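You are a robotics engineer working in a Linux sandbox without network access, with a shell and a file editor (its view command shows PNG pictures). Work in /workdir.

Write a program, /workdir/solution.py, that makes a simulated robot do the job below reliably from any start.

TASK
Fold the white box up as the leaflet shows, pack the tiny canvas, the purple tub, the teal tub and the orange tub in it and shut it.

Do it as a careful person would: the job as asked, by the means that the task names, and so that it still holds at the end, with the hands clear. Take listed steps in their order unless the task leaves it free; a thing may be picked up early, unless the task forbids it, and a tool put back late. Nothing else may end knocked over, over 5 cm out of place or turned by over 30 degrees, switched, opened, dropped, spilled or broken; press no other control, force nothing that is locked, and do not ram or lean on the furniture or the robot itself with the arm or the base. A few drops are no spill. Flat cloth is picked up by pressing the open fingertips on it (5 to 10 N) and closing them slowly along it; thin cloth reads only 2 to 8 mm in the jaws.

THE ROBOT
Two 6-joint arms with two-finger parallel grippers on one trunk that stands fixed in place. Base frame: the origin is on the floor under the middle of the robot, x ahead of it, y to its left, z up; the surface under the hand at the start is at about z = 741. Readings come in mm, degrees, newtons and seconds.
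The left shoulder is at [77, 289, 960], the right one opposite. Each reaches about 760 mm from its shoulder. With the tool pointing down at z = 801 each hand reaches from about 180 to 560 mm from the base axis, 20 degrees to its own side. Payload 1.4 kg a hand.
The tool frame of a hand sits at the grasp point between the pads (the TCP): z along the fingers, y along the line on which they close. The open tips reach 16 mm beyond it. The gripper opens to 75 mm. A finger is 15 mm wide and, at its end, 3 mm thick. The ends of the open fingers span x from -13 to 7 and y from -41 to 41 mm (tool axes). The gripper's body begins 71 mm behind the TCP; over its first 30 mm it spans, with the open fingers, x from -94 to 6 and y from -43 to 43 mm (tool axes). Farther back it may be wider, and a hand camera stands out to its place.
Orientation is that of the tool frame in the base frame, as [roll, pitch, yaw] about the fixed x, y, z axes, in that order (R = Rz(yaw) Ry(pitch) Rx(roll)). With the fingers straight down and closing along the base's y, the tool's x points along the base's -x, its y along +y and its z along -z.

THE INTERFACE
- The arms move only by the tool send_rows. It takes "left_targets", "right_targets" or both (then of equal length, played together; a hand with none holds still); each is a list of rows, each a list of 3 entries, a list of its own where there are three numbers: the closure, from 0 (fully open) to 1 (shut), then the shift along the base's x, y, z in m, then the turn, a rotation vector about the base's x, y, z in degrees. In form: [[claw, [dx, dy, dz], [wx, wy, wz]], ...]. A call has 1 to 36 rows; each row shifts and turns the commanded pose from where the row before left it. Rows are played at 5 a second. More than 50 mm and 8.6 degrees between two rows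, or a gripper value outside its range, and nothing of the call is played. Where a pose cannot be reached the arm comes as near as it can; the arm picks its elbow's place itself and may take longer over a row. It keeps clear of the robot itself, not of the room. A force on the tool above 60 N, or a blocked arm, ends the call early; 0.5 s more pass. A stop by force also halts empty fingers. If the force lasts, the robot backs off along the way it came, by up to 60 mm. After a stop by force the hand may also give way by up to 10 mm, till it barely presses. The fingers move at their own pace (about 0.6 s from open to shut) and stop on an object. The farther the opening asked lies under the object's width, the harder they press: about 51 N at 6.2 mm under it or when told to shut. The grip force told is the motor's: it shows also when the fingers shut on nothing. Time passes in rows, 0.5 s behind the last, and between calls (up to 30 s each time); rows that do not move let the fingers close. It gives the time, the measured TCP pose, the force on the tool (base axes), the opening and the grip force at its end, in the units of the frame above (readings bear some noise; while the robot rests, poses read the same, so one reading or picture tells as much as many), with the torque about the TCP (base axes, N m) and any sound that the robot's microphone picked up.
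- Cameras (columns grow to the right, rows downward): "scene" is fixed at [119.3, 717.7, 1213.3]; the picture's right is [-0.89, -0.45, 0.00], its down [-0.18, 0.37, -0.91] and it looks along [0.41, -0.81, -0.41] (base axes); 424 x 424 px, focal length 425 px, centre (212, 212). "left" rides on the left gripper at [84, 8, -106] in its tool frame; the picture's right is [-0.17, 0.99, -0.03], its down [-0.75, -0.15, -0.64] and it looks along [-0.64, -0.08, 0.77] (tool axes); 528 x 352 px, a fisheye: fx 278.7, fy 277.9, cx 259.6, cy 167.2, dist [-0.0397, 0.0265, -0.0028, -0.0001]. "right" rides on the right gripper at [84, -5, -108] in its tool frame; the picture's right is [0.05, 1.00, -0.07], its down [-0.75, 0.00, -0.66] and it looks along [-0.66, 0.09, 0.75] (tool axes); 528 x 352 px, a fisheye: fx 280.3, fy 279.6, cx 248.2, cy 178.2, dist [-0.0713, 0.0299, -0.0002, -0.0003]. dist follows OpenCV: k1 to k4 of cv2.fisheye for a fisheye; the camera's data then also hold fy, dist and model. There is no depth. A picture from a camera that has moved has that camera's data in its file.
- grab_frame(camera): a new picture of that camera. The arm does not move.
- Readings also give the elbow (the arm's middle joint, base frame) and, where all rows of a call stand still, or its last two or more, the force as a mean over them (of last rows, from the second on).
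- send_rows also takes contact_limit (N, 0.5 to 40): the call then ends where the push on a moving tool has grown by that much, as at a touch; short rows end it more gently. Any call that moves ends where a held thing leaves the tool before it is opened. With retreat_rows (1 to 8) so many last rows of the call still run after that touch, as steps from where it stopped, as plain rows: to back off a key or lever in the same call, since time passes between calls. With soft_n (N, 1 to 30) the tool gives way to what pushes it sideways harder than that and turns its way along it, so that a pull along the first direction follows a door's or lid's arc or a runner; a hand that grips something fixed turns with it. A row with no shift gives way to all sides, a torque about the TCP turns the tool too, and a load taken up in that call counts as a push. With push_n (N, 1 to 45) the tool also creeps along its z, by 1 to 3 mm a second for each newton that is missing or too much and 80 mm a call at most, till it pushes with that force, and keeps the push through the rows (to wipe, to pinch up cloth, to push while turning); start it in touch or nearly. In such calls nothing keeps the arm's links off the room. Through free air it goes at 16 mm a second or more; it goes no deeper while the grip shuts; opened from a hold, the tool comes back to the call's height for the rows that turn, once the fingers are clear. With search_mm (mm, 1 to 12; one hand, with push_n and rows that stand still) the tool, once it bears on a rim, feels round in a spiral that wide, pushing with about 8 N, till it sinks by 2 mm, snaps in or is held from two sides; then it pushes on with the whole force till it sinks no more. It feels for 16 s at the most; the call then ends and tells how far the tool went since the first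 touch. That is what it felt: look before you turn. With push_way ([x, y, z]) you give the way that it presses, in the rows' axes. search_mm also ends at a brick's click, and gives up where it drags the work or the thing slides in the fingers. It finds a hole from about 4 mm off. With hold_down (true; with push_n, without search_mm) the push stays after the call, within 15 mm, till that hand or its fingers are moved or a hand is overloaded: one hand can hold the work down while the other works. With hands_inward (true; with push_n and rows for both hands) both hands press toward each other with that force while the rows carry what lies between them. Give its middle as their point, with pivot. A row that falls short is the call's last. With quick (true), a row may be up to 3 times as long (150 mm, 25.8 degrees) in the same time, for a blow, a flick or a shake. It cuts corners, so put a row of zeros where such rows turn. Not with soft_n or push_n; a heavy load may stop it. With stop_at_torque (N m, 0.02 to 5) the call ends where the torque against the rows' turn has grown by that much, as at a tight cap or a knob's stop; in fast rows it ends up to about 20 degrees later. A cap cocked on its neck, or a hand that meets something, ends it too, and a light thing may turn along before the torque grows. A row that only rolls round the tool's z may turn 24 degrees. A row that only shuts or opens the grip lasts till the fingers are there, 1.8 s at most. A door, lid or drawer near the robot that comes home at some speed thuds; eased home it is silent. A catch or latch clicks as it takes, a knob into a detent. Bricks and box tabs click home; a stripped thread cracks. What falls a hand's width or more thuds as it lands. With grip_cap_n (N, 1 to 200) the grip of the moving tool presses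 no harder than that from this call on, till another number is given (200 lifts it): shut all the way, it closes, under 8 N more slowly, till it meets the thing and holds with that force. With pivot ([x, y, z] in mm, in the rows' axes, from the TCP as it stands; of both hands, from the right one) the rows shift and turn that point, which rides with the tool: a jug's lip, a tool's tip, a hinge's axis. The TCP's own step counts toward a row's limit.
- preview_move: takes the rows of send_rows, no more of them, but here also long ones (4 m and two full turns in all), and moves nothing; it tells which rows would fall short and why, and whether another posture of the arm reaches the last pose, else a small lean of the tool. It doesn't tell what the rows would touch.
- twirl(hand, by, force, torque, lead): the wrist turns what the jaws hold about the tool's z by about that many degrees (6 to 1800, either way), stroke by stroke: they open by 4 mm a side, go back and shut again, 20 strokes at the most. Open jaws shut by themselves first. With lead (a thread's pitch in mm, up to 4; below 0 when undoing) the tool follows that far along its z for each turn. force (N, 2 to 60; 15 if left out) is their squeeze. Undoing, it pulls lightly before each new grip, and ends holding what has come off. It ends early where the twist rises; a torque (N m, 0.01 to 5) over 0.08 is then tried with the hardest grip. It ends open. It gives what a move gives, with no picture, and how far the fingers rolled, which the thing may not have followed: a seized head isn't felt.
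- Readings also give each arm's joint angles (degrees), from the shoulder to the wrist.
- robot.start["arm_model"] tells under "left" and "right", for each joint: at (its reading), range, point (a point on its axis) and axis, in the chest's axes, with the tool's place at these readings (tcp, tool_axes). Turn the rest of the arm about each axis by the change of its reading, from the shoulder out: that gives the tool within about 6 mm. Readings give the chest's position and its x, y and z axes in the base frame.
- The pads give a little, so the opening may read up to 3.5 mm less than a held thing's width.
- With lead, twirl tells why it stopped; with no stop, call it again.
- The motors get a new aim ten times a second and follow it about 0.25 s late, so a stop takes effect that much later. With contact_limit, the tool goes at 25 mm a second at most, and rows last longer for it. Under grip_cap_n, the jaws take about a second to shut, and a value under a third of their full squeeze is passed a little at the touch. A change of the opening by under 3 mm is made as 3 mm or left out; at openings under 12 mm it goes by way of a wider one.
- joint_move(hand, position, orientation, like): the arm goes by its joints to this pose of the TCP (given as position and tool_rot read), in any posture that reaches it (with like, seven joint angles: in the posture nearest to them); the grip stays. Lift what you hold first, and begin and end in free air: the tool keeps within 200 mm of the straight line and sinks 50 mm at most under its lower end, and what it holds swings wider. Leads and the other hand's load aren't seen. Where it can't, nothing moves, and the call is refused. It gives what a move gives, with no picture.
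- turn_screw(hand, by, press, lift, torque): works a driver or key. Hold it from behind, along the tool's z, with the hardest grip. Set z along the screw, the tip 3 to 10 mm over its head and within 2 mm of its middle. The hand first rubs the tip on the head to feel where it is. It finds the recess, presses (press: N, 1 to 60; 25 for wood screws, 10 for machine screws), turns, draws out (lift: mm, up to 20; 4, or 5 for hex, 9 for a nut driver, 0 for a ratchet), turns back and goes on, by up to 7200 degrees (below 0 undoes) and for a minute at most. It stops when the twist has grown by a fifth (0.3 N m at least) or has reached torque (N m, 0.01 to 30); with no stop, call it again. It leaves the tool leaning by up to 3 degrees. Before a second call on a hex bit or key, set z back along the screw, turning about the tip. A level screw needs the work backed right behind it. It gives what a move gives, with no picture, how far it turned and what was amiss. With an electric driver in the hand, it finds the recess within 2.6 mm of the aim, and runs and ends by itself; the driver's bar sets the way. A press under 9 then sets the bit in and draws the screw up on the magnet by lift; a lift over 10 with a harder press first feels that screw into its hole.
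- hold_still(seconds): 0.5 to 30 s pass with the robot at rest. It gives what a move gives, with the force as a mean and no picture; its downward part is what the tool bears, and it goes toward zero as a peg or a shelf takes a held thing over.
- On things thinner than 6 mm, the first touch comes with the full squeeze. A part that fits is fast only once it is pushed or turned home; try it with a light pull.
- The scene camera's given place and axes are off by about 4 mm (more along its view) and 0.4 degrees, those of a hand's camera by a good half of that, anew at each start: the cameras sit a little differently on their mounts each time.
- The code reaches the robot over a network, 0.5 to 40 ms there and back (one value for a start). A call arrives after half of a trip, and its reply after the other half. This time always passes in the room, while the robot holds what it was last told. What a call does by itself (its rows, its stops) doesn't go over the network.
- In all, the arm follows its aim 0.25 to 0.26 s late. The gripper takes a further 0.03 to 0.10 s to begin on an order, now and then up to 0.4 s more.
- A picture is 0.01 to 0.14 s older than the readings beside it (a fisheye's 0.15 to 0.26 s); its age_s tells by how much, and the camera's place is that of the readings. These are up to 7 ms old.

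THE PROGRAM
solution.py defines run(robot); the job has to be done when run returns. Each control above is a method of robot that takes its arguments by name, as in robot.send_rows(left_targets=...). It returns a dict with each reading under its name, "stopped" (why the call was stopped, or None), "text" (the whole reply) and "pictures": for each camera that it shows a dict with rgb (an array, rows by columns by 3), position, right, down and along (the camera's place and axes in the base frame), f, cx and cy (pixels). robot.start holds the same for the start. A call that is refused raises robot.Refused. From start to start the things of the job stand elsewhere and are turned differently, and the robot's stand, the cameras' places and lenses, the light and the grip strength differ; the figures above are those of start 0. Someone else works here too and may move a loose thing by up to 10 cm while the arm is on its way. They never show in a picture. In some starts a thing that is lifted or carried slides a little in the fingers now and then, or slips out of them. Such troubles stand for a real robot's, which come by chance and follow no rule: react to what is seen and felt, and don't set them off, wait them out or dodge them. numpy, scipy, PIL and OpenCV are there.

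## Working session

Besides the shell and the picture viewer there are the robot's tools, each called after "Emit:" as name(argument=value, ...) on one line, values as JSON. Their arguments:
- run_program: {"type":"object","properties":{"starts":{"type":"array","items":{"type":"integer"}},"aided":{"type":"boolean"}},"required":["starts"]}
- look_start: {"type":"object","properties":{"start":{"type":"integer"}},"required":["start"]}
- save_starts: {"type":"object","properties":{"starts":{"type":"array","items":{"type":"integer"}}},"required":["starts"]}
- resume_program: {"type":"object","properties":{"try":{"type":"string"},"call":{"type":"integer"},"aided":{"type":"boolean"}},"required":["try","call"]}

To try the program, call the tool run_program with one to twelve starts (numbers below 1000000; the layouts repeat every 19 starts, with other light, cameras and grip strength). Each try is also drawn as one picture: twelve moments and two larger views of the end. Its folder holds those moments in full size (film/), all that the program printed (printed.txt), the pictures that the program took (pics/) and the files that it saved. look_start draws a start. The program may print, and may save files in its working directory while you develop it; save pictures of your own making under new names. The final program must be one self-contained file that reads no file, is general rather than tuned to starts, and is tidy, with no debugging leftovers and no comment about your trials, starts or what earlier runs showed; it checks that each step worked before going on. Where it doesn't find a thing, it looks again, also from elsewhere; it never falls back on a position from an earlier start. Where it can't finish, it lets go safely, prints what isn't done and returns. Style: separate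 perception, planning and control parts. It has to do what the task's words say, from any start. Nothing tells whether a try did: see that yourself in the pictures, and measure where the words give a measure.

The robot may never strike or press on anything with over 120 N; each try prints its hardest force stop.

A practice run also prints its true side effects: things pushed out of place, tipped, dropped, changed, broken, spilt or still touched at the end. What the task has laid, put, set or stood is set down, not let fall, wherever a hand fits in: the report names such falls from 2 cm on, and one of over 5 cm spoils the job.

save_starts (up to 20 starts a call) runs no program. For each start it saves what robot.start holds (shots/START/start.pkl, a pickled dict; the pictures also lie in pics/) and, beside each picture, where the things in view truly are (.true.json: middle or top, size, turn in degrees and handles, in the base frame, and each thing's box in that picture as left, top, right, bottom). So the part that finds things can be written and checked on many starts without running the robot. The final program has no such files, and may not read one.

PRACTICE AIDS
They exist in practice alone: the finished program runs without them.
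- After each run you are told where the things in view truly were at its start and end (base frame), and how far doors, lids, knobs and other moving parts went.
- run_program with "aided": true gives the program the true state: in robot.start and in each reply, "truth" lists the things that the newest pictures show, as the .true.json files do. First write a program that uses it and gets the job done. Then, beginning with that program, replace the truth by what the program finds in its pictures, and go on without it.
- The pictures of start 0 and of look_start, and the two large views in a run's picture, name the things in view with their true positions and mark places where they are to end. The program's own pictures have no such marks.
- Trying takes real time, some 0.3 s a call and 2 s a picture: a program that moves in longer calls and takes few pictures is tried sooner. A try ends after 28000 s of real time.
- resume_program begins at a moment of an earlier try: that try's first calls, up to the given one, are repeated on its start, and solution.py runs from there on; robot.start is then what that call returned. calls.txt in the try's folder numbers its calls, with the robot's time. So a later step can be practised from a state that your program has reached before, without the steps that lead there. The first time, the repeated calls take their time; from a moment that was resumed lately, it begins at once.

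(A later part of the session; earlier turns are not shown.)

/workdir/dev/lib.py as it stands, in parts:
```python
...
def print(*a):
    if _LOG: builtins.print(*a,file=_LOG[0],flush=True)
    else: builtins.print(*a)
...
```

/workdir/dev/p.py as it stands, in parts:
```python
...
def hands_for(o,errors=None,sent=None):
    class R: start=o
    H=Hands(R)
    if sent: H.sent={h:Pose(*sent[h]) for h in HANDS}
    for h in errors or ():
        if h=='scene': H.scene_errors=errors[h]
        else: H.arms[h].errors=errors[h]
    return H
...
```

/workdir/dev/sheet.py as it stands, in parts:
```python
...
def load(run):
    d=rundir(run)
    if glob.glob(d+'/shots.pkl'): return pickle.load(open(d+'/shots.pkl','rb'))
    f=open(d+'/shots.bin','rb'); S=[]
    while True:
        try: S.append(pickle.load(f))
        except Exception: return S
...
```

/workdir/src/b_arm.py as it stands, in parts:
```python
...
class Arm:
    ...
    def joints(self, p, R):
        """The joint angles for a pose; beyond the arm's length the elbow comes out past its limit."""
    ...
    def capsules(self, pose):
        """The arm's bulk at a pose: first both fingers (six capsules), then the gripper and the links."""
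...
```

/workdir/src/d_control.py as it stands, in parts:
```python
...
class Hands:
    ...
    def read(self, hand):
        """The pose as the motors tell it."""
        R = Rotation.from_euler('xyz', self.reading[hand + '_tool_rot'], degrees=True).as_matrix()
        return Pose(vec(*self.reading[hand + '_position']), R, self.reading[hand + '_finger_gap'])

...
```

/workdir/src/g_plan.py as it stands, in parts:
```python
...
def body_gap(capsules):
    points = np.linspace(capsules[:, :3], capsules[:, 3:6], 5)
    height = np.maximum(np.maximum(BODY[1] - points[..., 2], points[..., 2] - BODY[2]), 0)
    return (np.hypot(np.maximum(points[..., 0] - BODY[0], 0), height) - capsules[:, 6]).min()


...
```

Emit:
run_program(starts=[5,7,0,15], aided=true)

```text
start 5: the program ran to its end; ended at 318 s after 191 calls; force stops 1, the hardest at 70 N; side effects: kit box is still touched; picture: runs/057_start5/film.png
truly, at the start (base frame, mm): white box middle [395.0, 99.0, 734.0], turned -165.0 degrees; tiny canvas middle [591.0, -111.0, 743.0], turned -126.0 degrees; white box inside top [395.0, 97.0, 735.0], turned -165.0 degrees; purple tub middle [626.0, 175.0, 749.0], turned 56.0 degrees; teal tub middle [604.0, 59.0, 749.0], turned 13.0 degrees; orange tub middle [513.0, 269.0, 749.0], turned -127.0 degrees; white box right front ear middle [259.0, 173.0, 734.0], turned to -0.0 degrees (shut 90.0, open 0.0); white box front wall middle [368.0, 201.0, 734.0], turned to -0.0 degrees (shut 90.0, open 0.0); white box wall top middle [360.0, 228.0, 734.0], turned to -0.0 degrees (shut 90.0, open 0.0); white box right side middle [286.0, 70.0, 734.0], turned to -0.0 degrees (shut 90.0, open 0.0); white box inner wall middle [353.0, 255.0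, 734.0], turned to -0.0 degrees (shut 90.0, open 0.0); white box left front ear middle [475.0, 230.0, 734.0], turned to -0.0 degrees (shut 90.0, open 0.0); white box right back ear middle [314.0, -32.0, 734.0], turned to 0.0 degrees (shut 90.0, open 0.0); square post middle [371.0, -757.0, 742.0], turned 93.0 degrees; white box left side middle [503.0, 128.0, 734.0], turned to 0.0 degrees (shut 90.0, open 0.0); white box back wall middle [422.0, -3.0, 734.0], turned to -0.0 degrees (shut 90.0, open 0.0)
truly, at the end (base frame, mm): white box middle [372.0, 69.0, 734.0], turned -179.0 degrees; tiny canvas middle [614.0, -181.0, 742.0], turned -167.0 degrees; white box inside top [372.0, 68.0, 735.0], turned -179.0 degrees; purple tub middle [626.0, 175.0, 749.0], turned 56.0 degrees; teal tub middle [604.0, 59.0, 749.0], turned 13.0 degrees; orange tub middle [536.0, 268.0, 749.0], turned -142.0 degrees; white box right side middle [263.0, 67.0, 746.0], turned to 27.3 degrees (shut 90.0, open 0.0); white box right front ear middle [262.0, 174.0, 746.0], turned to 0.3 degrees (shut 90.0, open 0.0); white box right back ear middle [265.0, -38.0, 746.0], turned to 1.1 degrees (shut 90.0, open 0.0); white box front wall middle [370.0, 175.0, 734.0], turned to 0.1 degrees (shut 90.0, open 0.0); white box wall top middle [370.0, 203.0, 734.0], turned to -0.0 degrees (shut 90.0, open 0.0); white box back wall middle [374.0, -37.0, 734.0], turned to 0.0 degrees (shut 90.0, open 0.0); white box inner wall middle [369.0, 231.0, 734.0], turned to -0.0 degrees (shut 90.0, open 0.0); white box left side middle [475.0, 71.0, 754.0], turned to 50.1 degrees (shut 90.0, open 0.0); white box lid middle [375.0, -139.0, 734.0], turned to -0.0 degrees (shut 90.0, open 0.0); white box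 lid flap middle [377.0, -237.0, 734.0], turned to 0.0 degrees (shut 90.0, open 0.0)
truly, parts that move: white box right front ear turns from 90 (shut) to 0 (open) degrees: -0 at the start, -0 to 0.3 on the way, 0.3 at the end; white box front wall turns from 90 (shut) to 0 (open) degrees: -0 at the start, -0 to 0.3 on the way, 0.1 at the end; white box wall top turns from 90 (shut) to 0 (open) degrees: -0 at the start, -0 to -0 on the way, -0 at the end; white box right side turns from 90 (shut) to 0 (open) degrees: -0 at the start, -0 to 27.3 on the way, 27.3 at the end; white box inner wall turns from 90 (shut) to 0 (open) degrees: -0 at the start, -0 to -0 on the way, -0 at the end; white box left front ear turns from 90 (shut) to 0 (open) degrees: -0 at the start, -0 to 0.1 on the way, 0.1 at the end; white box right back ear turns from 90 (shut) to 0 (open) degrees: 0 at the start, 0 to 1.3 on the way, 1.1 at the end; white box left side turns from 90 (shut) to 0 (open) degrees: 0 at the start, 0 to 91.8 on the way, 50.1 at the end

start 7: the program ran to its end; ended at 44 s after 25 calls; force stops 0; side effects: none; picture: runs/057_start7/film.png
truly, at the start (base frame, mm): white box middle [257.0, -149.0, 743.0], turned 143.0 degrees; tiny canvas middle [497.0, -185.0, 751.0], turned 129.0 degrees; white box inside top [257.0, -150.0, 744.0], turned 143.0 degrees; purple tub middle [473.0, 0.0, 756.0], turned -131.0 degrees; teal tub middle [590.0, 111.0, 756.0], turned -110.0 degrees; orange tub middle [528.0, 29.0, 756.0], turned -56.0 degrees; white box inner wall middle [355.0, -20.0, 743.0], turned to -0.0 degrees (shut 90.0, open 0.0); white box right front ear middle [233.0, 3.0, 743.0], turned to -0.0 degrees (shut 90.0, open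 0.0); white box wall top middle [338.0, -42.0, 743.0], turned to -0.0 degrees (shut 90.0, open 0.0); white box left side middle [347.0, -217.0, 743.0], turned to -0.0 degrees (shut 90.0, open 0.0); white box front wall middle [321.0, -65.0, 743.0], turned to -0.0 degrees (shut 90.0, open 0.0); white box left back ear middle [283.0, -300.0, 743.0], turned to 0.0 degrees (shut 90.0, open 0.0); white box back wall middle [194.0, -234.0, 743.0], turned to -0.0 degrees (shut 90.0, open 0.0); white box left front ear middle [411.0, -132.0, 743.0], turned to -0.0 degrees (shut 90.0, open 0.0); white box right side middle [168.0, -82.0, 743.0], turned to -0.0 degrees (shut 90.0, open 0.0); white box left lid wing middle [212.0, -380.0, 743.0], turned to 0.0 degrees (shut 90.0, open 0.0)
truly, at the end (base frame, mm): white box middle [257.0, -149.0, 743.0], turned 143.0 degrees; tiny canvas middle [497.0, -185.0, 751.0], turned 129.0 degrees; white box inside top [257.0, -150.0, 744.0], turned 143.0 degrees; purple tub middle [473.0, 0.0, 756.0], turned -131.0 degrees; teal tub middle [590.0, 111.0, 756.0], turned -110.0 degrees; orange tub middle [528.0, 29.0, 756.0], turned -56.0 degrees; white box left back ear middle [283.0, -300.0, 743.0], turned to 0.0 degrees (shut 90.0, open 0.0); white box left lid wing middle [212.0, -380.0, 743.0], turned to 0.0 degrees (shut 90.0, open 0.0); white box right side middle [168.0, -82.0, 743.0], turned to -0.0 degrees (shut 90.0, open 0.0); white box left side middle [347.0, -217.0, 743.0], turned to -0.0 degrees (shut 90.0, open 0.0); white box back wall middle [194.0, -234.0, 743.0], turned to -0.0 degrees (shut 90.0, open 0.0); white box lid middle [132.0, -315.0, 743.0], turned to -0.0 degrees (shut 90.0, open 0.0); white box right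 front ear middle [233.0, 3.0, 743.0], turned to -0.0 degrees (shut 90.0, open 0.0); white box left front ear middle [411.0, -132.0, 743.0], turned to -0.0 degrees (shut 90.0, open 0.0); white box front wall middle [321.0, -65.0, 743.0], turned to -0.0 degrees (shut 90.0, open 0.0); white box wall top middle [338.0, -42.0, 743.0], turned to -0.0 degrees (shut 90.0, open 0.0)
truly, parts that move: white box inner wall turns from 90 (shut) to 0 (open) degrees: -0 at the start, -0 to -0 on the way, -0 at the end; white box right front ear turns from 90 (shut) to 0 (open) degrees: -0 at the start, -0 to -0 on the way, -0 at the end; white box wall top turns from 90 (shut) to 0 (open) degrees: -0 at the start, -0 to -0 on the way, -0 at the end; white box left side turns from 90 (shut) to 0 (open) degrees: -0 at the start, -0 to -0 on the way, -0 at the end; white box front wall turns from 90 (shut) to 0 (open) degrees: -0 at the start, -0 to -0 on the way, -0 at the end; white box left back ear turns from 90 (shut) to 0 (open) degrees: 0 at the start, 0 to 0 on the way, 0 at the end; white box back wall turns from 90 (shut) to 0 (open) degrees: -0 at the start, -0 to -0 on the way, -0 at the end; white box left front ear turns from 90 (shut) to 0 (open) degrees: -0 at the start, -0 to -0 on the way, -0 at the end

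start 0: the program ran to its end; ended at 368 s after 231 calls; force stops 0; side effects: none; picture: runs/057_start0/film.png
truly, at the start (base frame, mm): white box middle [419.0, 14.0, 742.0], turned -178.0 degrees; tiny canvas middle [610.0, 36.0, 750.0], turned 74.0 degrees; white box inside top [419.0, 13.0, 743.0], turned -178.0 degrees; purple tub middle [638.0, -117.0, 756.0], turned -65.0 degrees; teal tub middle [730.0, 181.0, 756.0], turned -159.0 degrees; orange tub middle [679.0, -1.0, 756.0], turned 34.0 degrees; white box right back ear middle [310.0, -94.0, 742.0], turned to 0.0 degrees (shut 90.0, open 0.0); white box right lid wing middle [322.0, -200.0, 742.0], turned to 0.0 degrees (shut 90.0, open 0.0); white box back wall middle [422.0, -92.0, 742.0], turned to -0.0 degrees (shut 90.0, open 0.0); white box right side middle [307.0, 11.0, 742.0], turned to -0.0 degrees (shut 90.0, open 0.0); white box right front ear middle [304.0, 117.0, 742.0], turned to -0.0 degrees (shut 90.0, open 0.0); white box lid middle [424.0, -194.0, 742.0], turned to 0.0 degrees (shut 90.0, open 0.0); white box front wall middle [416.0, 120.0, 742.0], turned to -0.0 degrees (shut 90.0, open 0.0); white box wall top middle [415.0, 148.0, 742.0], turned to -0.0 degrees (shut 90.0, open 0.0); white box inner wall middle [414.0, 176.0, 742.0], turned to -0.0 degrees (shut 90.0, open 0.0); white box left back ear middle [533.0, -88.0, 742.0], turned to 0.0 degrees (shut 90.0, open 0.0)
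truly, at the end (base frame, mm): white box middle [385.0, 61.0, 742.0], turned -179.0 degrees; tiny canvas middle [624.0, -270.0, 750.0], turned 18.0 degrees; white box inside top [385.0, 59.0, 743.0], turned -179.0 degrees; purple tub middle [605.0, -137.0, 756.0], turned -65.0 degrees; teal tub middle [622.0, 187.0, 756.0], turned -160.0 degrees; orange tub middle [589.0, 260.0, 756.0], turned 55.0 degrees; white box left side middle [487.0, 63.0, 762.0], turned to 50.5 degrees (shut 90.0, open 0.0); white box left front ear middle [485.0, 169.0, 762.0], turned to -0.0 degrees (shut 90.0, open 0.0); white box left back ear middle [490.0, -42.0, 762.0], turned to 0.1 degrees (shut 90.0, open 0.0); white box front wall middle [382.0, 166.0, 742.0], turned to 0.1 degrees (shut 90.0, open 0.0); white box wall top middle [382.0, 195.0, 742.0], turned to -0.0 degrees (shut 90.0, open 0.0); white box inner wall middle [381.0, 223.0, 742.0], turned to -0.0 degrees (shut 90.0, open 0.0); white box back wall middle [387.0, -45.0, 742.0], turned to -0.2 degrees (shut 90.0, open 0.0); white box lid middle [390.0, -147.0, 742.0], turned to 0.1 degrees (shut 90.0, open 0.0); white box lid flap middle [392.0, -245.0, 742.0], turned to 0.1 degrees (shut 90.0, open 0.0); white box left lid wing middle [493.0, -148.0, 742.0], turned to 0.5 degrees (shut 90.0, open 0.0)
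truly, parts that move: white box right back ear turns from 90 (shut) to 0 (open) degrees: 0 at the start, 0 to 0 on the way, 0 at the end; white box right lid wing turns from 90 (shut) to 0 (open) degrees: 0 at the start, 0 to 0 on the way, 0 at the end; white box back wall turns from 90 (shut) to 0 (open) degrees: -0 at the start, -1 to 0.1 on the way, -0.2 at the end; white box right side turns from 90 (shut) to 0 (open) degrees: -0 at the start, -0 to 1 on the way, 1 at the end; white box right front ear turns from 90 (shut) to 0 (open) degrees: -0 at the start, -0 to 0.6 on the way, 0.6 at the end; white box lid turns from 90 (shut) to 0 (open) degrees: 0 at the start, 0 to 0.2 on the way, 0.1 at the end; white box front wall turns from 90 (shut) to 0 (open) degrees: -0 at the start, -0 to 0.6 on the way, 0.1 at the end; white box wall top turns from 90 (shut) to 0 (open) degrees: -0 at the start, -0 to -0 on the way, -0 at the end

start 15: the program ran to its end; ended at 427 s after 211 calls; force stops 0; side effects: none; picture: runs/057_start15/film.png
truly, at the start (base frame, mm): white box middle [472.0, 23.0, 744.0], turned 175.0 degrees; tiny canvas middle [656.0, 30.0, 752.0], turned -28.0 degrees; white box inside top [472.0, 22.0, 745.0], turned 175.0 degrees; purple tub middle [658.0, -52.0, 758.0], turned 112.0 degrees; teal tub middle [659.0, -138.0, 758.0], turned -110.0 degrees; orange tub middle [662.0, 207.0, 758.0], turned -11.0 degrees; white box right front ear middle [370.0, 138.0, 744.0], turned to -0.0 degrees (shut 90.0, open 0.0); white box right back ear middle [352.0, -73.0, 744.0], turned to 0.0 degrees (shut 90.0, open 0.0); white box right lid wing middle [352.0, -179.0, 744.0], turned to 0.0 degrees (shut 90.0, open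 0.0); white box right side middle [360.0, 32.0, 744.0], turned to -0.0 degrees (shut 90.0, open 0.0); white box lid middle [455.0, -184.0, 744.0], turned to 0.0 degrees (shut 90.0, open 0.0); white box back wall middle [463.0, -83.0, 744.0], turned to -0.0 degrees (shut 90.0, open 0.0); white box front wall middle [481.0, 128.0, 744.0], turned to -0.0 degrees (shut 90.0, open 0.0); white box wall top middle [483.0, 156.0, 744.0], turned to -0.0 degrees (shut 90.0, open 0.0); white box inner wall middle [486.0, 184.0, 744.0], turned to -0.0 degrees (shut 90.0, open 0.0); white box lid flap middle [447.0, -282.0, 744.0], turned to 0.0 degrees (shut 90.0, open 0.0)
truly, at the end (base frame, mm): white box middle [472.0, 23.0, 744.0], turned 175.0 degrees; tiny canvas middle [521.0, -7.0, 754.0], turned 32.0 degrees; white box inside top [472.0, 22.0, 745.0], turned 175.0 degrees; purple tub middle [573.0, -332.0, 758.0], turned 86.0 degrees; teal tub middle [627.0, -270.0, 758.0], turned -121.0 degrees; orange tub middle [607.0, 222.0, 758.0], turned -10.0 degrees; white box lid middle [455.0, -184.0, 744.0], turned to -0.0 degrees (shut 90.0, open 0.0); white box right lid wing middle [352.0, -179.0, 744.0], turned to 0.0 degrees (shut 90.0, open 0.0); white box back wall middle [464.0, -83.0, 744.0], turned to -0.0 degrees (shut 90.0, open 0.0); white box lid flap middle [447.0, -282.0, 744.0], turned to 0.0 degrees (shut 90.0, open 0.0); white box left lid wing middle [557.0, -196.0, 744.0], turned to 0.0 degrees (shut 90.0, open 0.0); white box right back ear middle [352.0, -73.0, 744.0], turned to 0.0 degrees (shut 90.0, open 0.0); white box left back ear middle [575.0, -91.0, 744.0], turned to 0.0 degrees (shut 90.0, open 0.0); white box right side middle [361.0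, 32.0, 744.0], turned to -0.0 degrees (shut 90.0, open 0.0); white box left side middle [584.0, 13.0, 744.0], turned to 0.0 degrees (shut 90.0, open 0.0); white box right front ear middle [370.0, 138.0, 744.0], turned to 0.0 degrees (shut 90.0, open 0.0)
truly, parts that move: white box right front ear turns from 90 (shut) to 0 (open) degrees: -0 at the start, -0 to -0 on the way, 0 at the end; white box right back ear turns from 90 (shut) to 0 (open) degrees: 0 at the start, 0 to 0 on the way, 0 at the end; white box right lid wing turns from 90 (shut) to 0 (open) degrees: 0 at the start, 0 to 0 on the way, 0 at the end; white box right side turns from 90 (shut) to 0 (open) degrees: -0 at the start, -0 to -0 on the way, -0 at the end; white box lid turns from 90 (shut) to 0 (open) degrees: 0 at the start, 0 to 0 on the way, -0 at the end; white box back wall turns from 90 (shut) to 0 (open) degrees: -0 at the start, -0 to -0 on the way, -0 at the end; white box front wall turns from 90 (shut) to 0 (open) degrees: -0 at the start, -0 to -0 on the way, 0 at the end; white box wall top turns from 90 (shut) to 0 (open) degrees: -0 at the start, -0 to -0 on the way, -0 at the end
```

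```bash
cd /workdir/dev && ./L
```

```text
== 0
look_round #0 t0 | work 395,65,744 box 418,15,744
make_room #33 t67 | purp r36 637,-115>600,-136 c4 off 5,1,0 e1,1 | teal l50 727,182>612,188 c5 off 8,1,0 e1,-3 | tiny r45 608,37>624,-268 c4 off 0,0,0 e3,0 | oran l50 675,1>624,272 c5 off 54,-271,0 e-19,5 | oran l45 659,6>576,260 c4 off 11,2,0 e6,-3
fold_first_side #117 t202 | * fs l -45 24 56 | s30 418,15/2 e0,-3 | s33 418,15/2 e0,-2 fs=0 | s36 417,15/2 e-2,-2 fs=0 | s39 416,15/2 e-3,-2 fs=12 | s42 411,15/3 e-2,-3 fs=36 
draw_box #163 t263 | s45 377,58/3 e4,-2 fs=49 | s48 382,60/2 e-2,0 fs=49 | s51 385,60/2 e-3,0 fs=50 | s54 385,62/2 e-2,0 fs=50 | s57 384,62/2 e-3,0 fs=50 
ERR #228 k57 Trouble('the box could not be drawn to its work place') draw_box:1506
== 5
look_round #0 t0 | work 370,65,734 box 389,95,734
make_room #33 t68 | oran l0 513,265>540,260 c0 off -9,4,0 e18,-4 | tiny r24 588,-114>612,-184 c2 off -4,-1,0 e2,1
fold_first_side #66 t135 | * fs l 0 0 56 | s25 389,95/15 e1,-2 | s28 389,96/15 e0,-3 fs=0 | s31 390,96/15 e1,-3 fs=0 | s34 390,96/15 e1,-2 fs=6 | s37 391,96/15 e2,-2 fs=19 | s40 391,96/15 e0,-2 fs=34 
draw_box #116 t197 | s43 358,64/1 e-1,-3 fs=51 | s46 363,66/1 e0,-2 fs=51 
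calibrate #144 t235
fold_sides #170 t288 | * ns l 20 0 56 | s61 362,66/1 e0,-1 | s64 363,66/1 e0,-1 ns=12 | #188 ['stops so far: 1, the hardest at 70 N', 'stopped in row 14 (left hand): the force on the tool passed its limit at 70 N (the readings are from after the stop); the comman
ERR #188 k64 Trouble('a move ended early: stopped in row 14 (left hand): the force on the tool passed its limit at 70 N (the readings are from after the stop); the commanded pose is now the measured one') fold_sides:1608 _cr2:1877 crease:1559 move:428 move_both:431 play:437 send:494
== 7
look_round #0 t0 | #22 ["left hand out of reach, approached as far as the arm can: row 18 (row 18: the arm would meet the robot's body; short by 8.0 mm and 0.0 degrees)"]
ERR #22 k13 Trouble('a move ended early: out of reach') look_round:1367 look_from:1347 move:428 move_both:431 play:437 send:494
== 15
look_round #0 t0 | work 395,65,743 box 478,24,743
make_room #33 t66 | teal r36 666,-137>624,-268 c4 off 10,0,0 e-1,-1 | oran l36 667,209>612,224 c4 off 0,0,0 e3,-4 | purp r45 664,-50>564,-328 c4 off 16,-2,0 e7,-1 | tiny l45 661,31>528,-4 c4 off -1,-2,2 e2,1 | tiny r24 529,-5>504,-388 c2 off 23,382,2 e3,1 | tiny r24 530,-5>504,-388 c2 off 23,382,2 e0,1 | tiny r24 527,-5>504,-388 c2 off 23,382,2 e2,3 | tiny r24 529,-3>504,-388 c2 off 23,382,2 e1,3 | tiny r24 528,-3>504,-388 c2 off 23,382,2 e2,2 | tiny r24 529,-4>504,-388 c2 off 23,382,2 e1,2 | tiny r24 528,-4>504,-388 c2 off 23,382,2 e1,3 | tiny r24 528,-3>504,-388 c2 off 23,382,2 e1,2
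ERR #208 k73 Trouble('the tiny canvas could not be moved') make_room:1480
```

```bash
cd /workdir/dev && ls ../runs/057_start5 ../runs/057_start5/film; sed -n 176,192p ../runs/057_start5/calls.txt | cut -c1-300; python3 sheet.py 57:5 "[22,25,28,31,61,64]" 1
```

```text
../runs/057_start5:
calls.txt
film
film.png
log.txt
pics
printed.txt
shots.bin
solution.py
state_calibrate.txt
state_draw_box.txt
state_fold_first_side.txt
state_fold_sides.txt
state_look_round.txt
state_make_room.txt
surveys.bin

../runs/057_start5/film:
00_0s.png
01_29s.png
02_54s.png
03_88s.png
04_112s.png
05_142s.png
06_166s.png
07_176s.png
08_208s.png
09_248s.png
10_296s.png
11_318s.png
176 301.0 s send_rows
177 301.9 s send_rows
178 303.6 s send_rows
179 305.1 s send_rows
180 307.9 s send_rows
181 309.8 s send_rows
182 309.8 s grab_frame
183 309.8 s grab_frame
184 309.9 s grab_frame
185 311.6 s send_rows
186 312.5 s send_rows
187 314.7 s send_rows
188 317.9 s send_rows
189 317.9 s grab_frame
190 317.9 s grab_frame
191 317.9 s grab_frame
```

View /workdir/v/s.png

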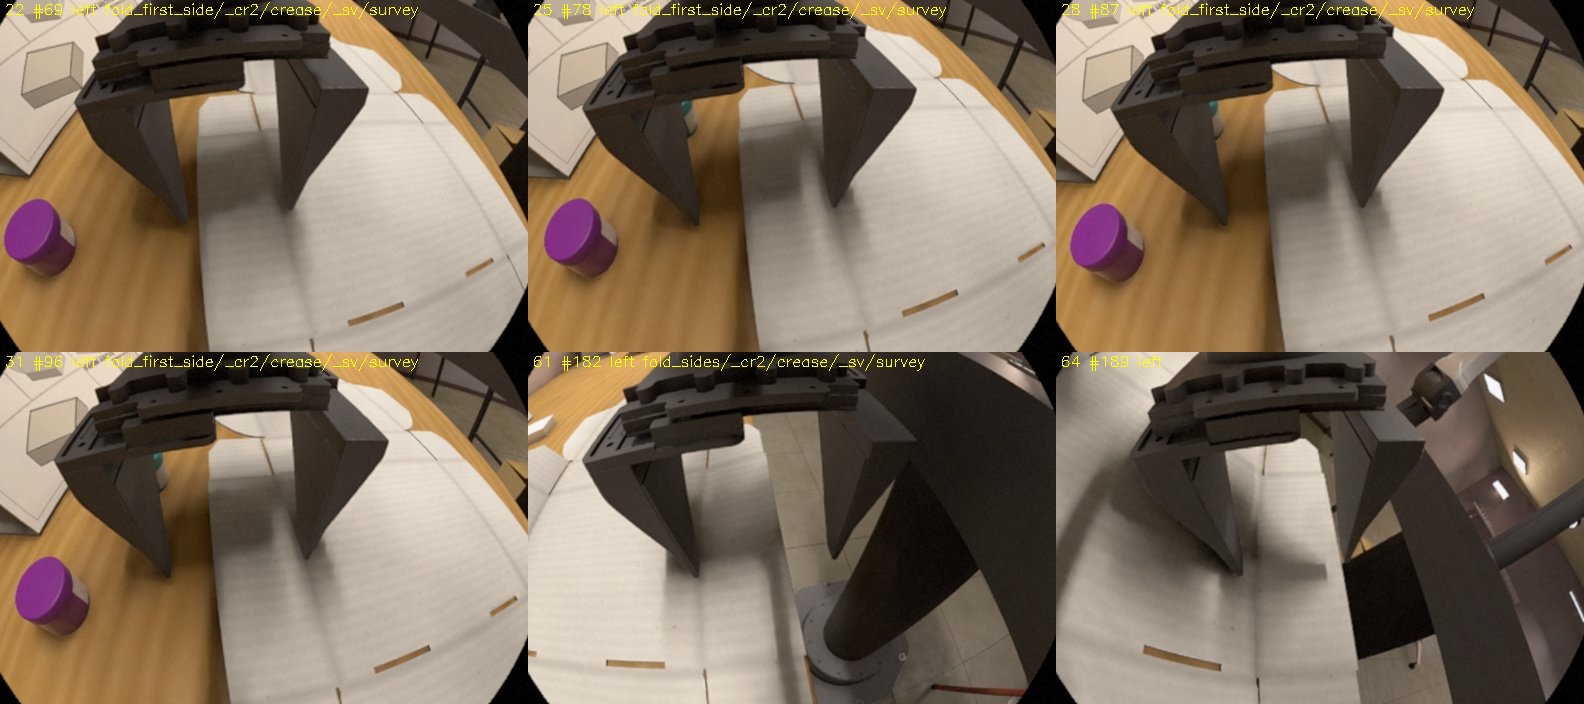

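```bash
cd /workdir/dev && cat g.py | cut -c1-260 | head -120
```

```text
WIDTH={'far side':52,'near side':52,'far wing':45.3,'near wing':45.3,'flap':45.2,'top':54.3}
SPEC={'far side':(L,-1,-20),'near side':(L,1,20),'far wing':(Rr,1,16),'near wing':(Rr,-1,-16),'flap':(Rr,1,0),'top':(L,-1,-35)}
class Astride:
    def __init__(s,H,b,name,d):
        s.h,s.flip,along=SPEC[name]; s.arm=H.arms[s.h]; o,ax=b.hinge(name); s.u=np.cross(Z,ax); s.az=atan2(s.u[1],s.u[0]); s.w=WIDTH[name]; s.d=d
        s.A=o+ax*along-s.u*(d+3)+Z*0.8
    def pose(s,lean,gap,F=0,at=0):
        R=tool(s.az+90*s.flip,lean,s.az); ey=s.u*cos(lean)+Z*sin(lean); po=Pose(s.A+ey*(3+gap/2)-R[:,2]*16,R,gap)
        return s.arm.pressing(po,-Z*F,s.A+ey*at) if F else po
    def point(s,a,r):
        E=vec(s.d+3+r*cos(a)+.8*sin(a),r*sin(a)-.8*cos(a)-.8); return norm(E),atan2(E[1],E[0])
    def edge(s,a,depth):
        rho,pol=s.point(a,s.w); return pol-np.degrees(np.arcsin(min(1,depth/rho))),np.sqrt(max(rho**2-depth**2,0))-3
def place(d,H,name,dd,lean,gap,F,at,z=65):
    b=d.look(tag=name); S=Astride(H,b,name,dd); h=S.h
    hov=shifted(S.pose(lean,gap),Z*5)
    if z: hop(H,h,hov,hov.p[2]+z)
    else: H.move(h,hov,rest=1)
    H.settle(h,hov,within=1.2); H.move(h,shifted(H.aim(h),-Z*6),S.pose(lean,gap,F,at),step=5,rest=1); d.say(h,'placed',-S.u)
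    S.rep=lambda t:d.look(h,tag=f"{t} gap {H.read(h).gap} f {H.reading[h+'_grip_force']} Fz {H.force(h)[2]:.0f} pin {(H.pose(h).p+H.pose(h).R@vec(0,-np.sign(H.pose(h).R[:,1]@S.u)*(H.read(h).gap/2+3),16)-S.A)@np.c_[S.u,Z]}")
    return S
def angle(b,name): return b.angles[name]+(name=='top')*b.angles['inner']
def soft(H,h,*ps,**k):
    try: H.move(h,*ps,**k)
    except Trouble as e:
        if 'left the tool' not in str(e): raise
def lift(d,H,name,F=18,dd=0,top=40,cap=200,z=65):
    w=WIDTH[name]+dd; S=place(d,H,name,dd,-1.5,w+4,F,w/2,z); h=S.h
    H.move(h,S.pose(-1.5,w,F,w/2)._replace(gap=w-3),rest=1,grip_cap_n=cap); S.rep('closed')
    soft(H,h,*[S.pose(l,w,F)._replace(gap=w-3) for l in np.linspace(0,top,7)],rest=1); S.rep('top')
    H.move(h,S.pose(top,w+8,F),S.pose(top*.6,70,F),S.pose(4,75,F),S.pose(4,75,1),shifted(S.pose(4,75),Z*5)); return angle(S.rep('open'),name)
def most_lean(S,F):
    for top in range(56,28,-4):
        if min(S.arm.margin(*S.arm.nominal(*S.pose(top,g,F)[:2])) for g in (30,60))>3: return top
    return 28
def stroke(d,H,name,a0,goal,F=18,z=0,hold=10):
    w=WIDTH[name]; S=place(d,H,name,min(w+3,70-w*cos(a0)),0,75,F,0,z); h=S.h; top=most_lean(S,F)
    rho,pol=S.point(a0,w); dep=rho*sin(pol); way=[]
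    for a in np.arange(a0,150,6.):
        l,g=S.edge(a,dep-np.clip((a-max(a0,50))/3.5,0,9))
        if l>top or a>90+l or a>goal: break
        way.append(S.pose(l,g,F)._replace(gap=g-np.clip((70-a)/10,0,3))); last=(a,l,g)
    full=a>90+l-3 and last[0]<goal
    if full:
        r=(S.d+3)*sin(last[1])
        for a in np.linspace(last[0],goal,5)[1:]:
            rho,l=S.point(a,r); way.append(S.pose(l,rho-3,F+3,rho*0.3*(a-90)/75)); last=(a,l,rho-3,r)
    soft(H,h,way[0],*way,rest=hold if full else 1,grip_cap_n=200); S.rep(f'top {np.round(last)}')
    H.move(h,*[S.pose(l,g,F) for l,g in zip(np.linspace(max(last[1],30),20,6),np.linspace(last[2]+4,75,6))],S.pose(1,75,F),S.pose(1,75,1),shifted(S.pose(1,75),Z*5)); return angle(d.look(h),name) if not DRY else .56*(last[0]-12)
def finish(d,H,name,goal,need,z=65):
    a=angle(d.r.box,name)
    for t in range(6):
        if a>=need: break
        a=stroke(d,H,name,a,goal,z=z*(t==0))
    h=SPEC[name][0]; H.move(h,shifted(H.aim(h),Z*65))
def ear(d,H,name,h,flip,goal=155,a_s=35):
    b=d.look(tag=name); s=1 if 'far' in name else -1; e=1 if 'front' in name else -1; sn=name.split()[0]+' side'; arm=H.arms[h]
    def P(a,side,gap):
        return Pose(b.folded({name:a,sn:side}).on(name,(s*136.8,e*110,.8)),b.tool(e*(s*max(a,a_s)-90*flip),12*(s>0),0),gap)
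    a0,s0=b.angles[name],b.angles[sn]
    over=shifted(P(a0,s0,60),Z*30); hop(H,h,over,over.p[2]+20); H.move(h,P(a0,s0,60),P((a0+a_s)/2,s0,40),P(a_s,89,20),P(a_s,89,0),step=12,rest=2,grip_cap_n=200); log('gap',H.read(h).gap)
    A=[a for a in np.linspace(a_s,goal,12)]; n=next((i for i,a in enumerate(A) if arm.margin(*arm.nominal(*P(a,89,0)[:2]))<3),12); A=A[:n]
    soft(H,h,*[P(a,89,0) for a in A],rest=8); d.look(h,tag=f'top {A[-1]:.0f} {H.read(h).gap} {H.force(h)}')
    back=.58*(A[-1]-12); soft(H,h,*[P(a,89,0) for a in np.linspace(A[-1],back+10,5)]); H.grip(h,30); H.move(h,shifted(H.aim(h),Z*40)); d.look(h,tag='rest')
def hold(d,H,h,y,lean=25,x=0):
    b=d.look(); press(d,H,h,tips_at(b.at(x,y,CARD),b.tool(0,lean,-90*H.arms[h].side),0),15)
def tipof(p,b): return b.local(p.p+p.R@vec(0,-(p.gap/2+1.5),16))
def front(d,H,x=-52):
    d.only=['front','top','inner','far side','far front ear','near side','near front ear']
    h=L; arm=H.arms[h]; b=d.look(tag='front'); m0=angle(b,'top')
    def T(f,m,r):
        t=12; return vec(x,79.7+52*cos(f)+4.6*cos(f+t)+r*cos(f+m)+2*sin(f+m),.8+52*sin(f)+4.6*sin(f+t)+r*sin(f+m)-1*cos(f+m))
    def P(t,lean,gap,F=(0,0)):
        R=b.tool(0,lean,-90); c=b.at(*t); po=Pose(c-R@vec(0,-(gap/2+1.5),16),R,gap); return arm.pressing(po,b.R@vec(0,*F),c)
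    e=T(0,m0,50); st=P(vec(x,e[1]+20,max(e[2]-10,6)),40,0); hop(H,h,st,st.p[2]+60); H.settle(h,st,within=1.5); H.move(h,P(vec(x,e[1],max(e[2]-10,6)),40,0),step=8)
    bias=np.zeros(3)
    for f,m,r,lean,gap,F in ((3,55,31,40,0,(-2,.5)),(25,52,33,40,0,(-1.5,.3)),(50,52,33,35,0,(-1.7,0)),(72,52,33,25,30,(-1.5,-.8)),(88,52,33,15,55,(-1.3,-1.3)),(90,60,33,5,55,(-1.3,-2.5)),(90,68,33,0,55,(-1,-3)),(90,77,33,0,55,(-.5,-3)),(90,88,33,0,55,(-.3,-3.
        t=T(f,m,r); H.move(h,P(t+bias,lean,gap,F),step=8,rest=1); at=tipof(H.pose(h),b); err=t-at
        bias=np.clip(bias+.6*err,-8,8)
        if m in (60,88,112,140): d.look(Rr,tag=f'{f,m} err {err} Fz {H.force(h)[2]}')
        if H.force(h)[2]>25: raise Trouble('jam')
    def Q(z,lean,gap):
        R=b.tool(0,lean,180); return Pose(b.at(x,77.5,z)-R[:,2]*16,R,gap)
    H.move(h,Q(30,0,13),Q(28,25,13),step=8,rest=1); H.grip(h,0,rest=5,grip_cap_n=7); d.look(Rr,tag=f'lean {H.force(h)} {H.read(h).gap}')
    for z in (10,3,-3,-9,-15):
        H.move(h,Q(z,25,0),step=4,rest=2); d.look(Rr,tag=f'{z} {tipof(H.pose(h),b)} {H.force(h)} {H.read(h).gap}')
        if H.force(h)[2]>35 or 'click' in H.reading['text']: break
    H.move(h,H.pose(h)._replace(gap=0)); H.grip(h,40); H.move(h,shifted(H.aim(h),Z*65)); d.look(h,Rr,tag='rest')
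def pinch_front(d,H,x=-40):
    b=d.look(); po=tips_at(b.at(x,77.4,30),b.tool(0),30); hop(H,L,shifted(po,Z*35),po.p[2]+60); H.settle(L,shifted(po,Z*35),within=2); H.move(L,shifted(H.aim(L),-Z*35),rest=1); H.grip(L,0,rest=2,grip_cap_n=30); H.move(L,shifted(H.aim(L),-Z*4))
def lid_T(bk,l,r,off=3): return vec(0,-79.7-52*cos(bk)-r*cos(bk+l)-off*sin(bk+l),.8+52*sin(bk)+r*sin(bk+l)-1*cos(bk+l))
def lid_P(H,b,t,lean,F=(0,0)):
    R=b.tool(0,lean,90); c=b.at(*t); return H.arms[Rr].pressing(Pose(c-R[:,2]*16,R,0),b.R@vec(0,*F),c)
```

```bash
cd /workdir/dev && python3 - <<'E'
from p import *
S=load('57:5')
for k in (22,61,64):
    o=S[k]['o']; print({a:b for a,b in o.items() if a.startswith('left')}); H=hands_for(o,S[k]['extra'],S[k]['sent']); print(H.arms['left'].joints(*H.sent['left'][:2]))
S=load('57:7'); o=S[-1]['o']; print({a:b for a,b in o.items() if a.startswith('left')}); H=hands_for(o); C=H.arms['left'].capsules(H.read('left')); print(C,[round(body_gap(c[None])) for c in C])
E
python3 sheet.py 57:5 "[65,66]" 1.5
```

```text
{'left_position': [503.5, 123.8, 765.5], 'left_tool_rot': [178.4, 0.5, 109.5], 'left_contact_force': [0.3, 0.1, 0.8], 'left_torque': [0.01, 0.04, 0.02], 'left_finger_gap': 56.0, 'left_grip_force': 0.1, 'left_joint angles': [25.7, 64.5, 0.0, 54.7, 59.3, 90.8, -44.8], 'left_elbow': [293.2, 188.1, 1073.9], "left joints allow a turn about the tool's z of": [70.0, -170.0]}
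[ 25.8  65.   54.2  59.4  90.8 -44.8]
{'left_position': [240.3, 76.3, 760.0], 'left_tool_rot': [179.5, 1.3, 95.3], 'left_contact_force': [0.9, 0.0, -0.3], 'left_torque': [0.03, -0.04, -0.03], 'left_finger_gap': 74.9, 'left_grip_force': 0.2, 'left_joint angles': [55.3, 29.7, 0.0, 122.2, 26.7, 89.8, -29.3], 'left_elbow': [146.1, 176.1, 1188.8], "left joints allow a turn about the tool's z of": [10.0, -150.0]}
[ 55.6  30.  121.8  26.5  89.8 -29.1]
{'left_position': [283.9, 79.5, 766.9], 'left_tool_rot': [-133.8, -5.0, 95.9], 'left_contact_force': [-1.7, 0.3, 1.6], 'left_torque': [-0.02, -0.03, 0.02], 'left_finger_gap': 56.3, 'left_grip_force': 0.0, 'left_joint angles': [36.9, 67.8, 0.0, 65.8, 86.1, 63.5, -54.8], 'left_elbow': [271.1, 141.0, 1060.0], "left joints allow a turn about the tool's z of": [60.0, -180.0]}
[ 36.9  67.8  65.7  86.1  63.5 -54.8]
{'left_position': [31.3, -119.3, 916.3], 'left_tool_rot': [177.5, 25.4, 151.2], 'left_contact_force': [1.3, 2.9, -0.4], 'left_torque': [-0.01, 0.01, -0.04], 'left_finger_gap': 75.0, 'left_grip_force': 0.1, 'left_joint angles': [98.3, 30.8, 0.0, 79.4, 62.9, 114.6, 68.5], 'left_elbow': [37.9, 147.0, 1186.8], 'left hand out of reach, approached as far as the arm can': "row 18 (row 18: the arm would meet the robot's body; short by 8.0 mm and 0.0 degrees)", "left joints allow a turn about the tool's z of": [0.0, -40.0]}
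[[  54.6  -87.   906.1   29.7  -65.1  974.2    7. ]
 [  59.6  -88.7  923.    72.1  -87.5  978.2    7. ]
 [  31.1  -57.   979.9  102.3  -96.2 1018.5   12. ]
 [  18.3 -156.   903.   -16.3 -152.7  970.3    7. ]
 [  22.  -160.3  919.9   26.1 -175.1  974.3    7. ]
 [ -22.4 -158.7  975.4   48.8 -197.9 1014.    12. ]
 [  22.5  -93.7 1005.2   62.  -115.5 1026.6   24. ]
 [   2.  -132.7 1003.4   41.6 -154.4 1024.9   24. ]
 [ -16.  -145.3  991.2   23.1  -71.   994.5   12. ]
 [  26.5 -121.6 1025.4   -1.3 -109.9 1088.6   36. ]
 [ -12.7 -101.6 1038.8  -90.3  -58.4  983.4   16. ]
 [  -0.9 -135.1 1082.7    2.6 -111.5 1079.8   28. ]
 [ -10.  -180.6 1090.8   -8.6 -171.  1120.9   34. ]
 [  -6.3 -154.8 1131.     1.5 -101.7 1158.7   36. ]
 [  -0.1 -112.3 1155.5   27.6   77.8 1264.6   48. ]
 [  40.4  165.2 1221.2   34.   121.4 1239.3   80. ]] [39, 56, 108, 36, 53, 103, 121, 119, 119, 129, 107, 192, 197, 235, 248, 281]
```

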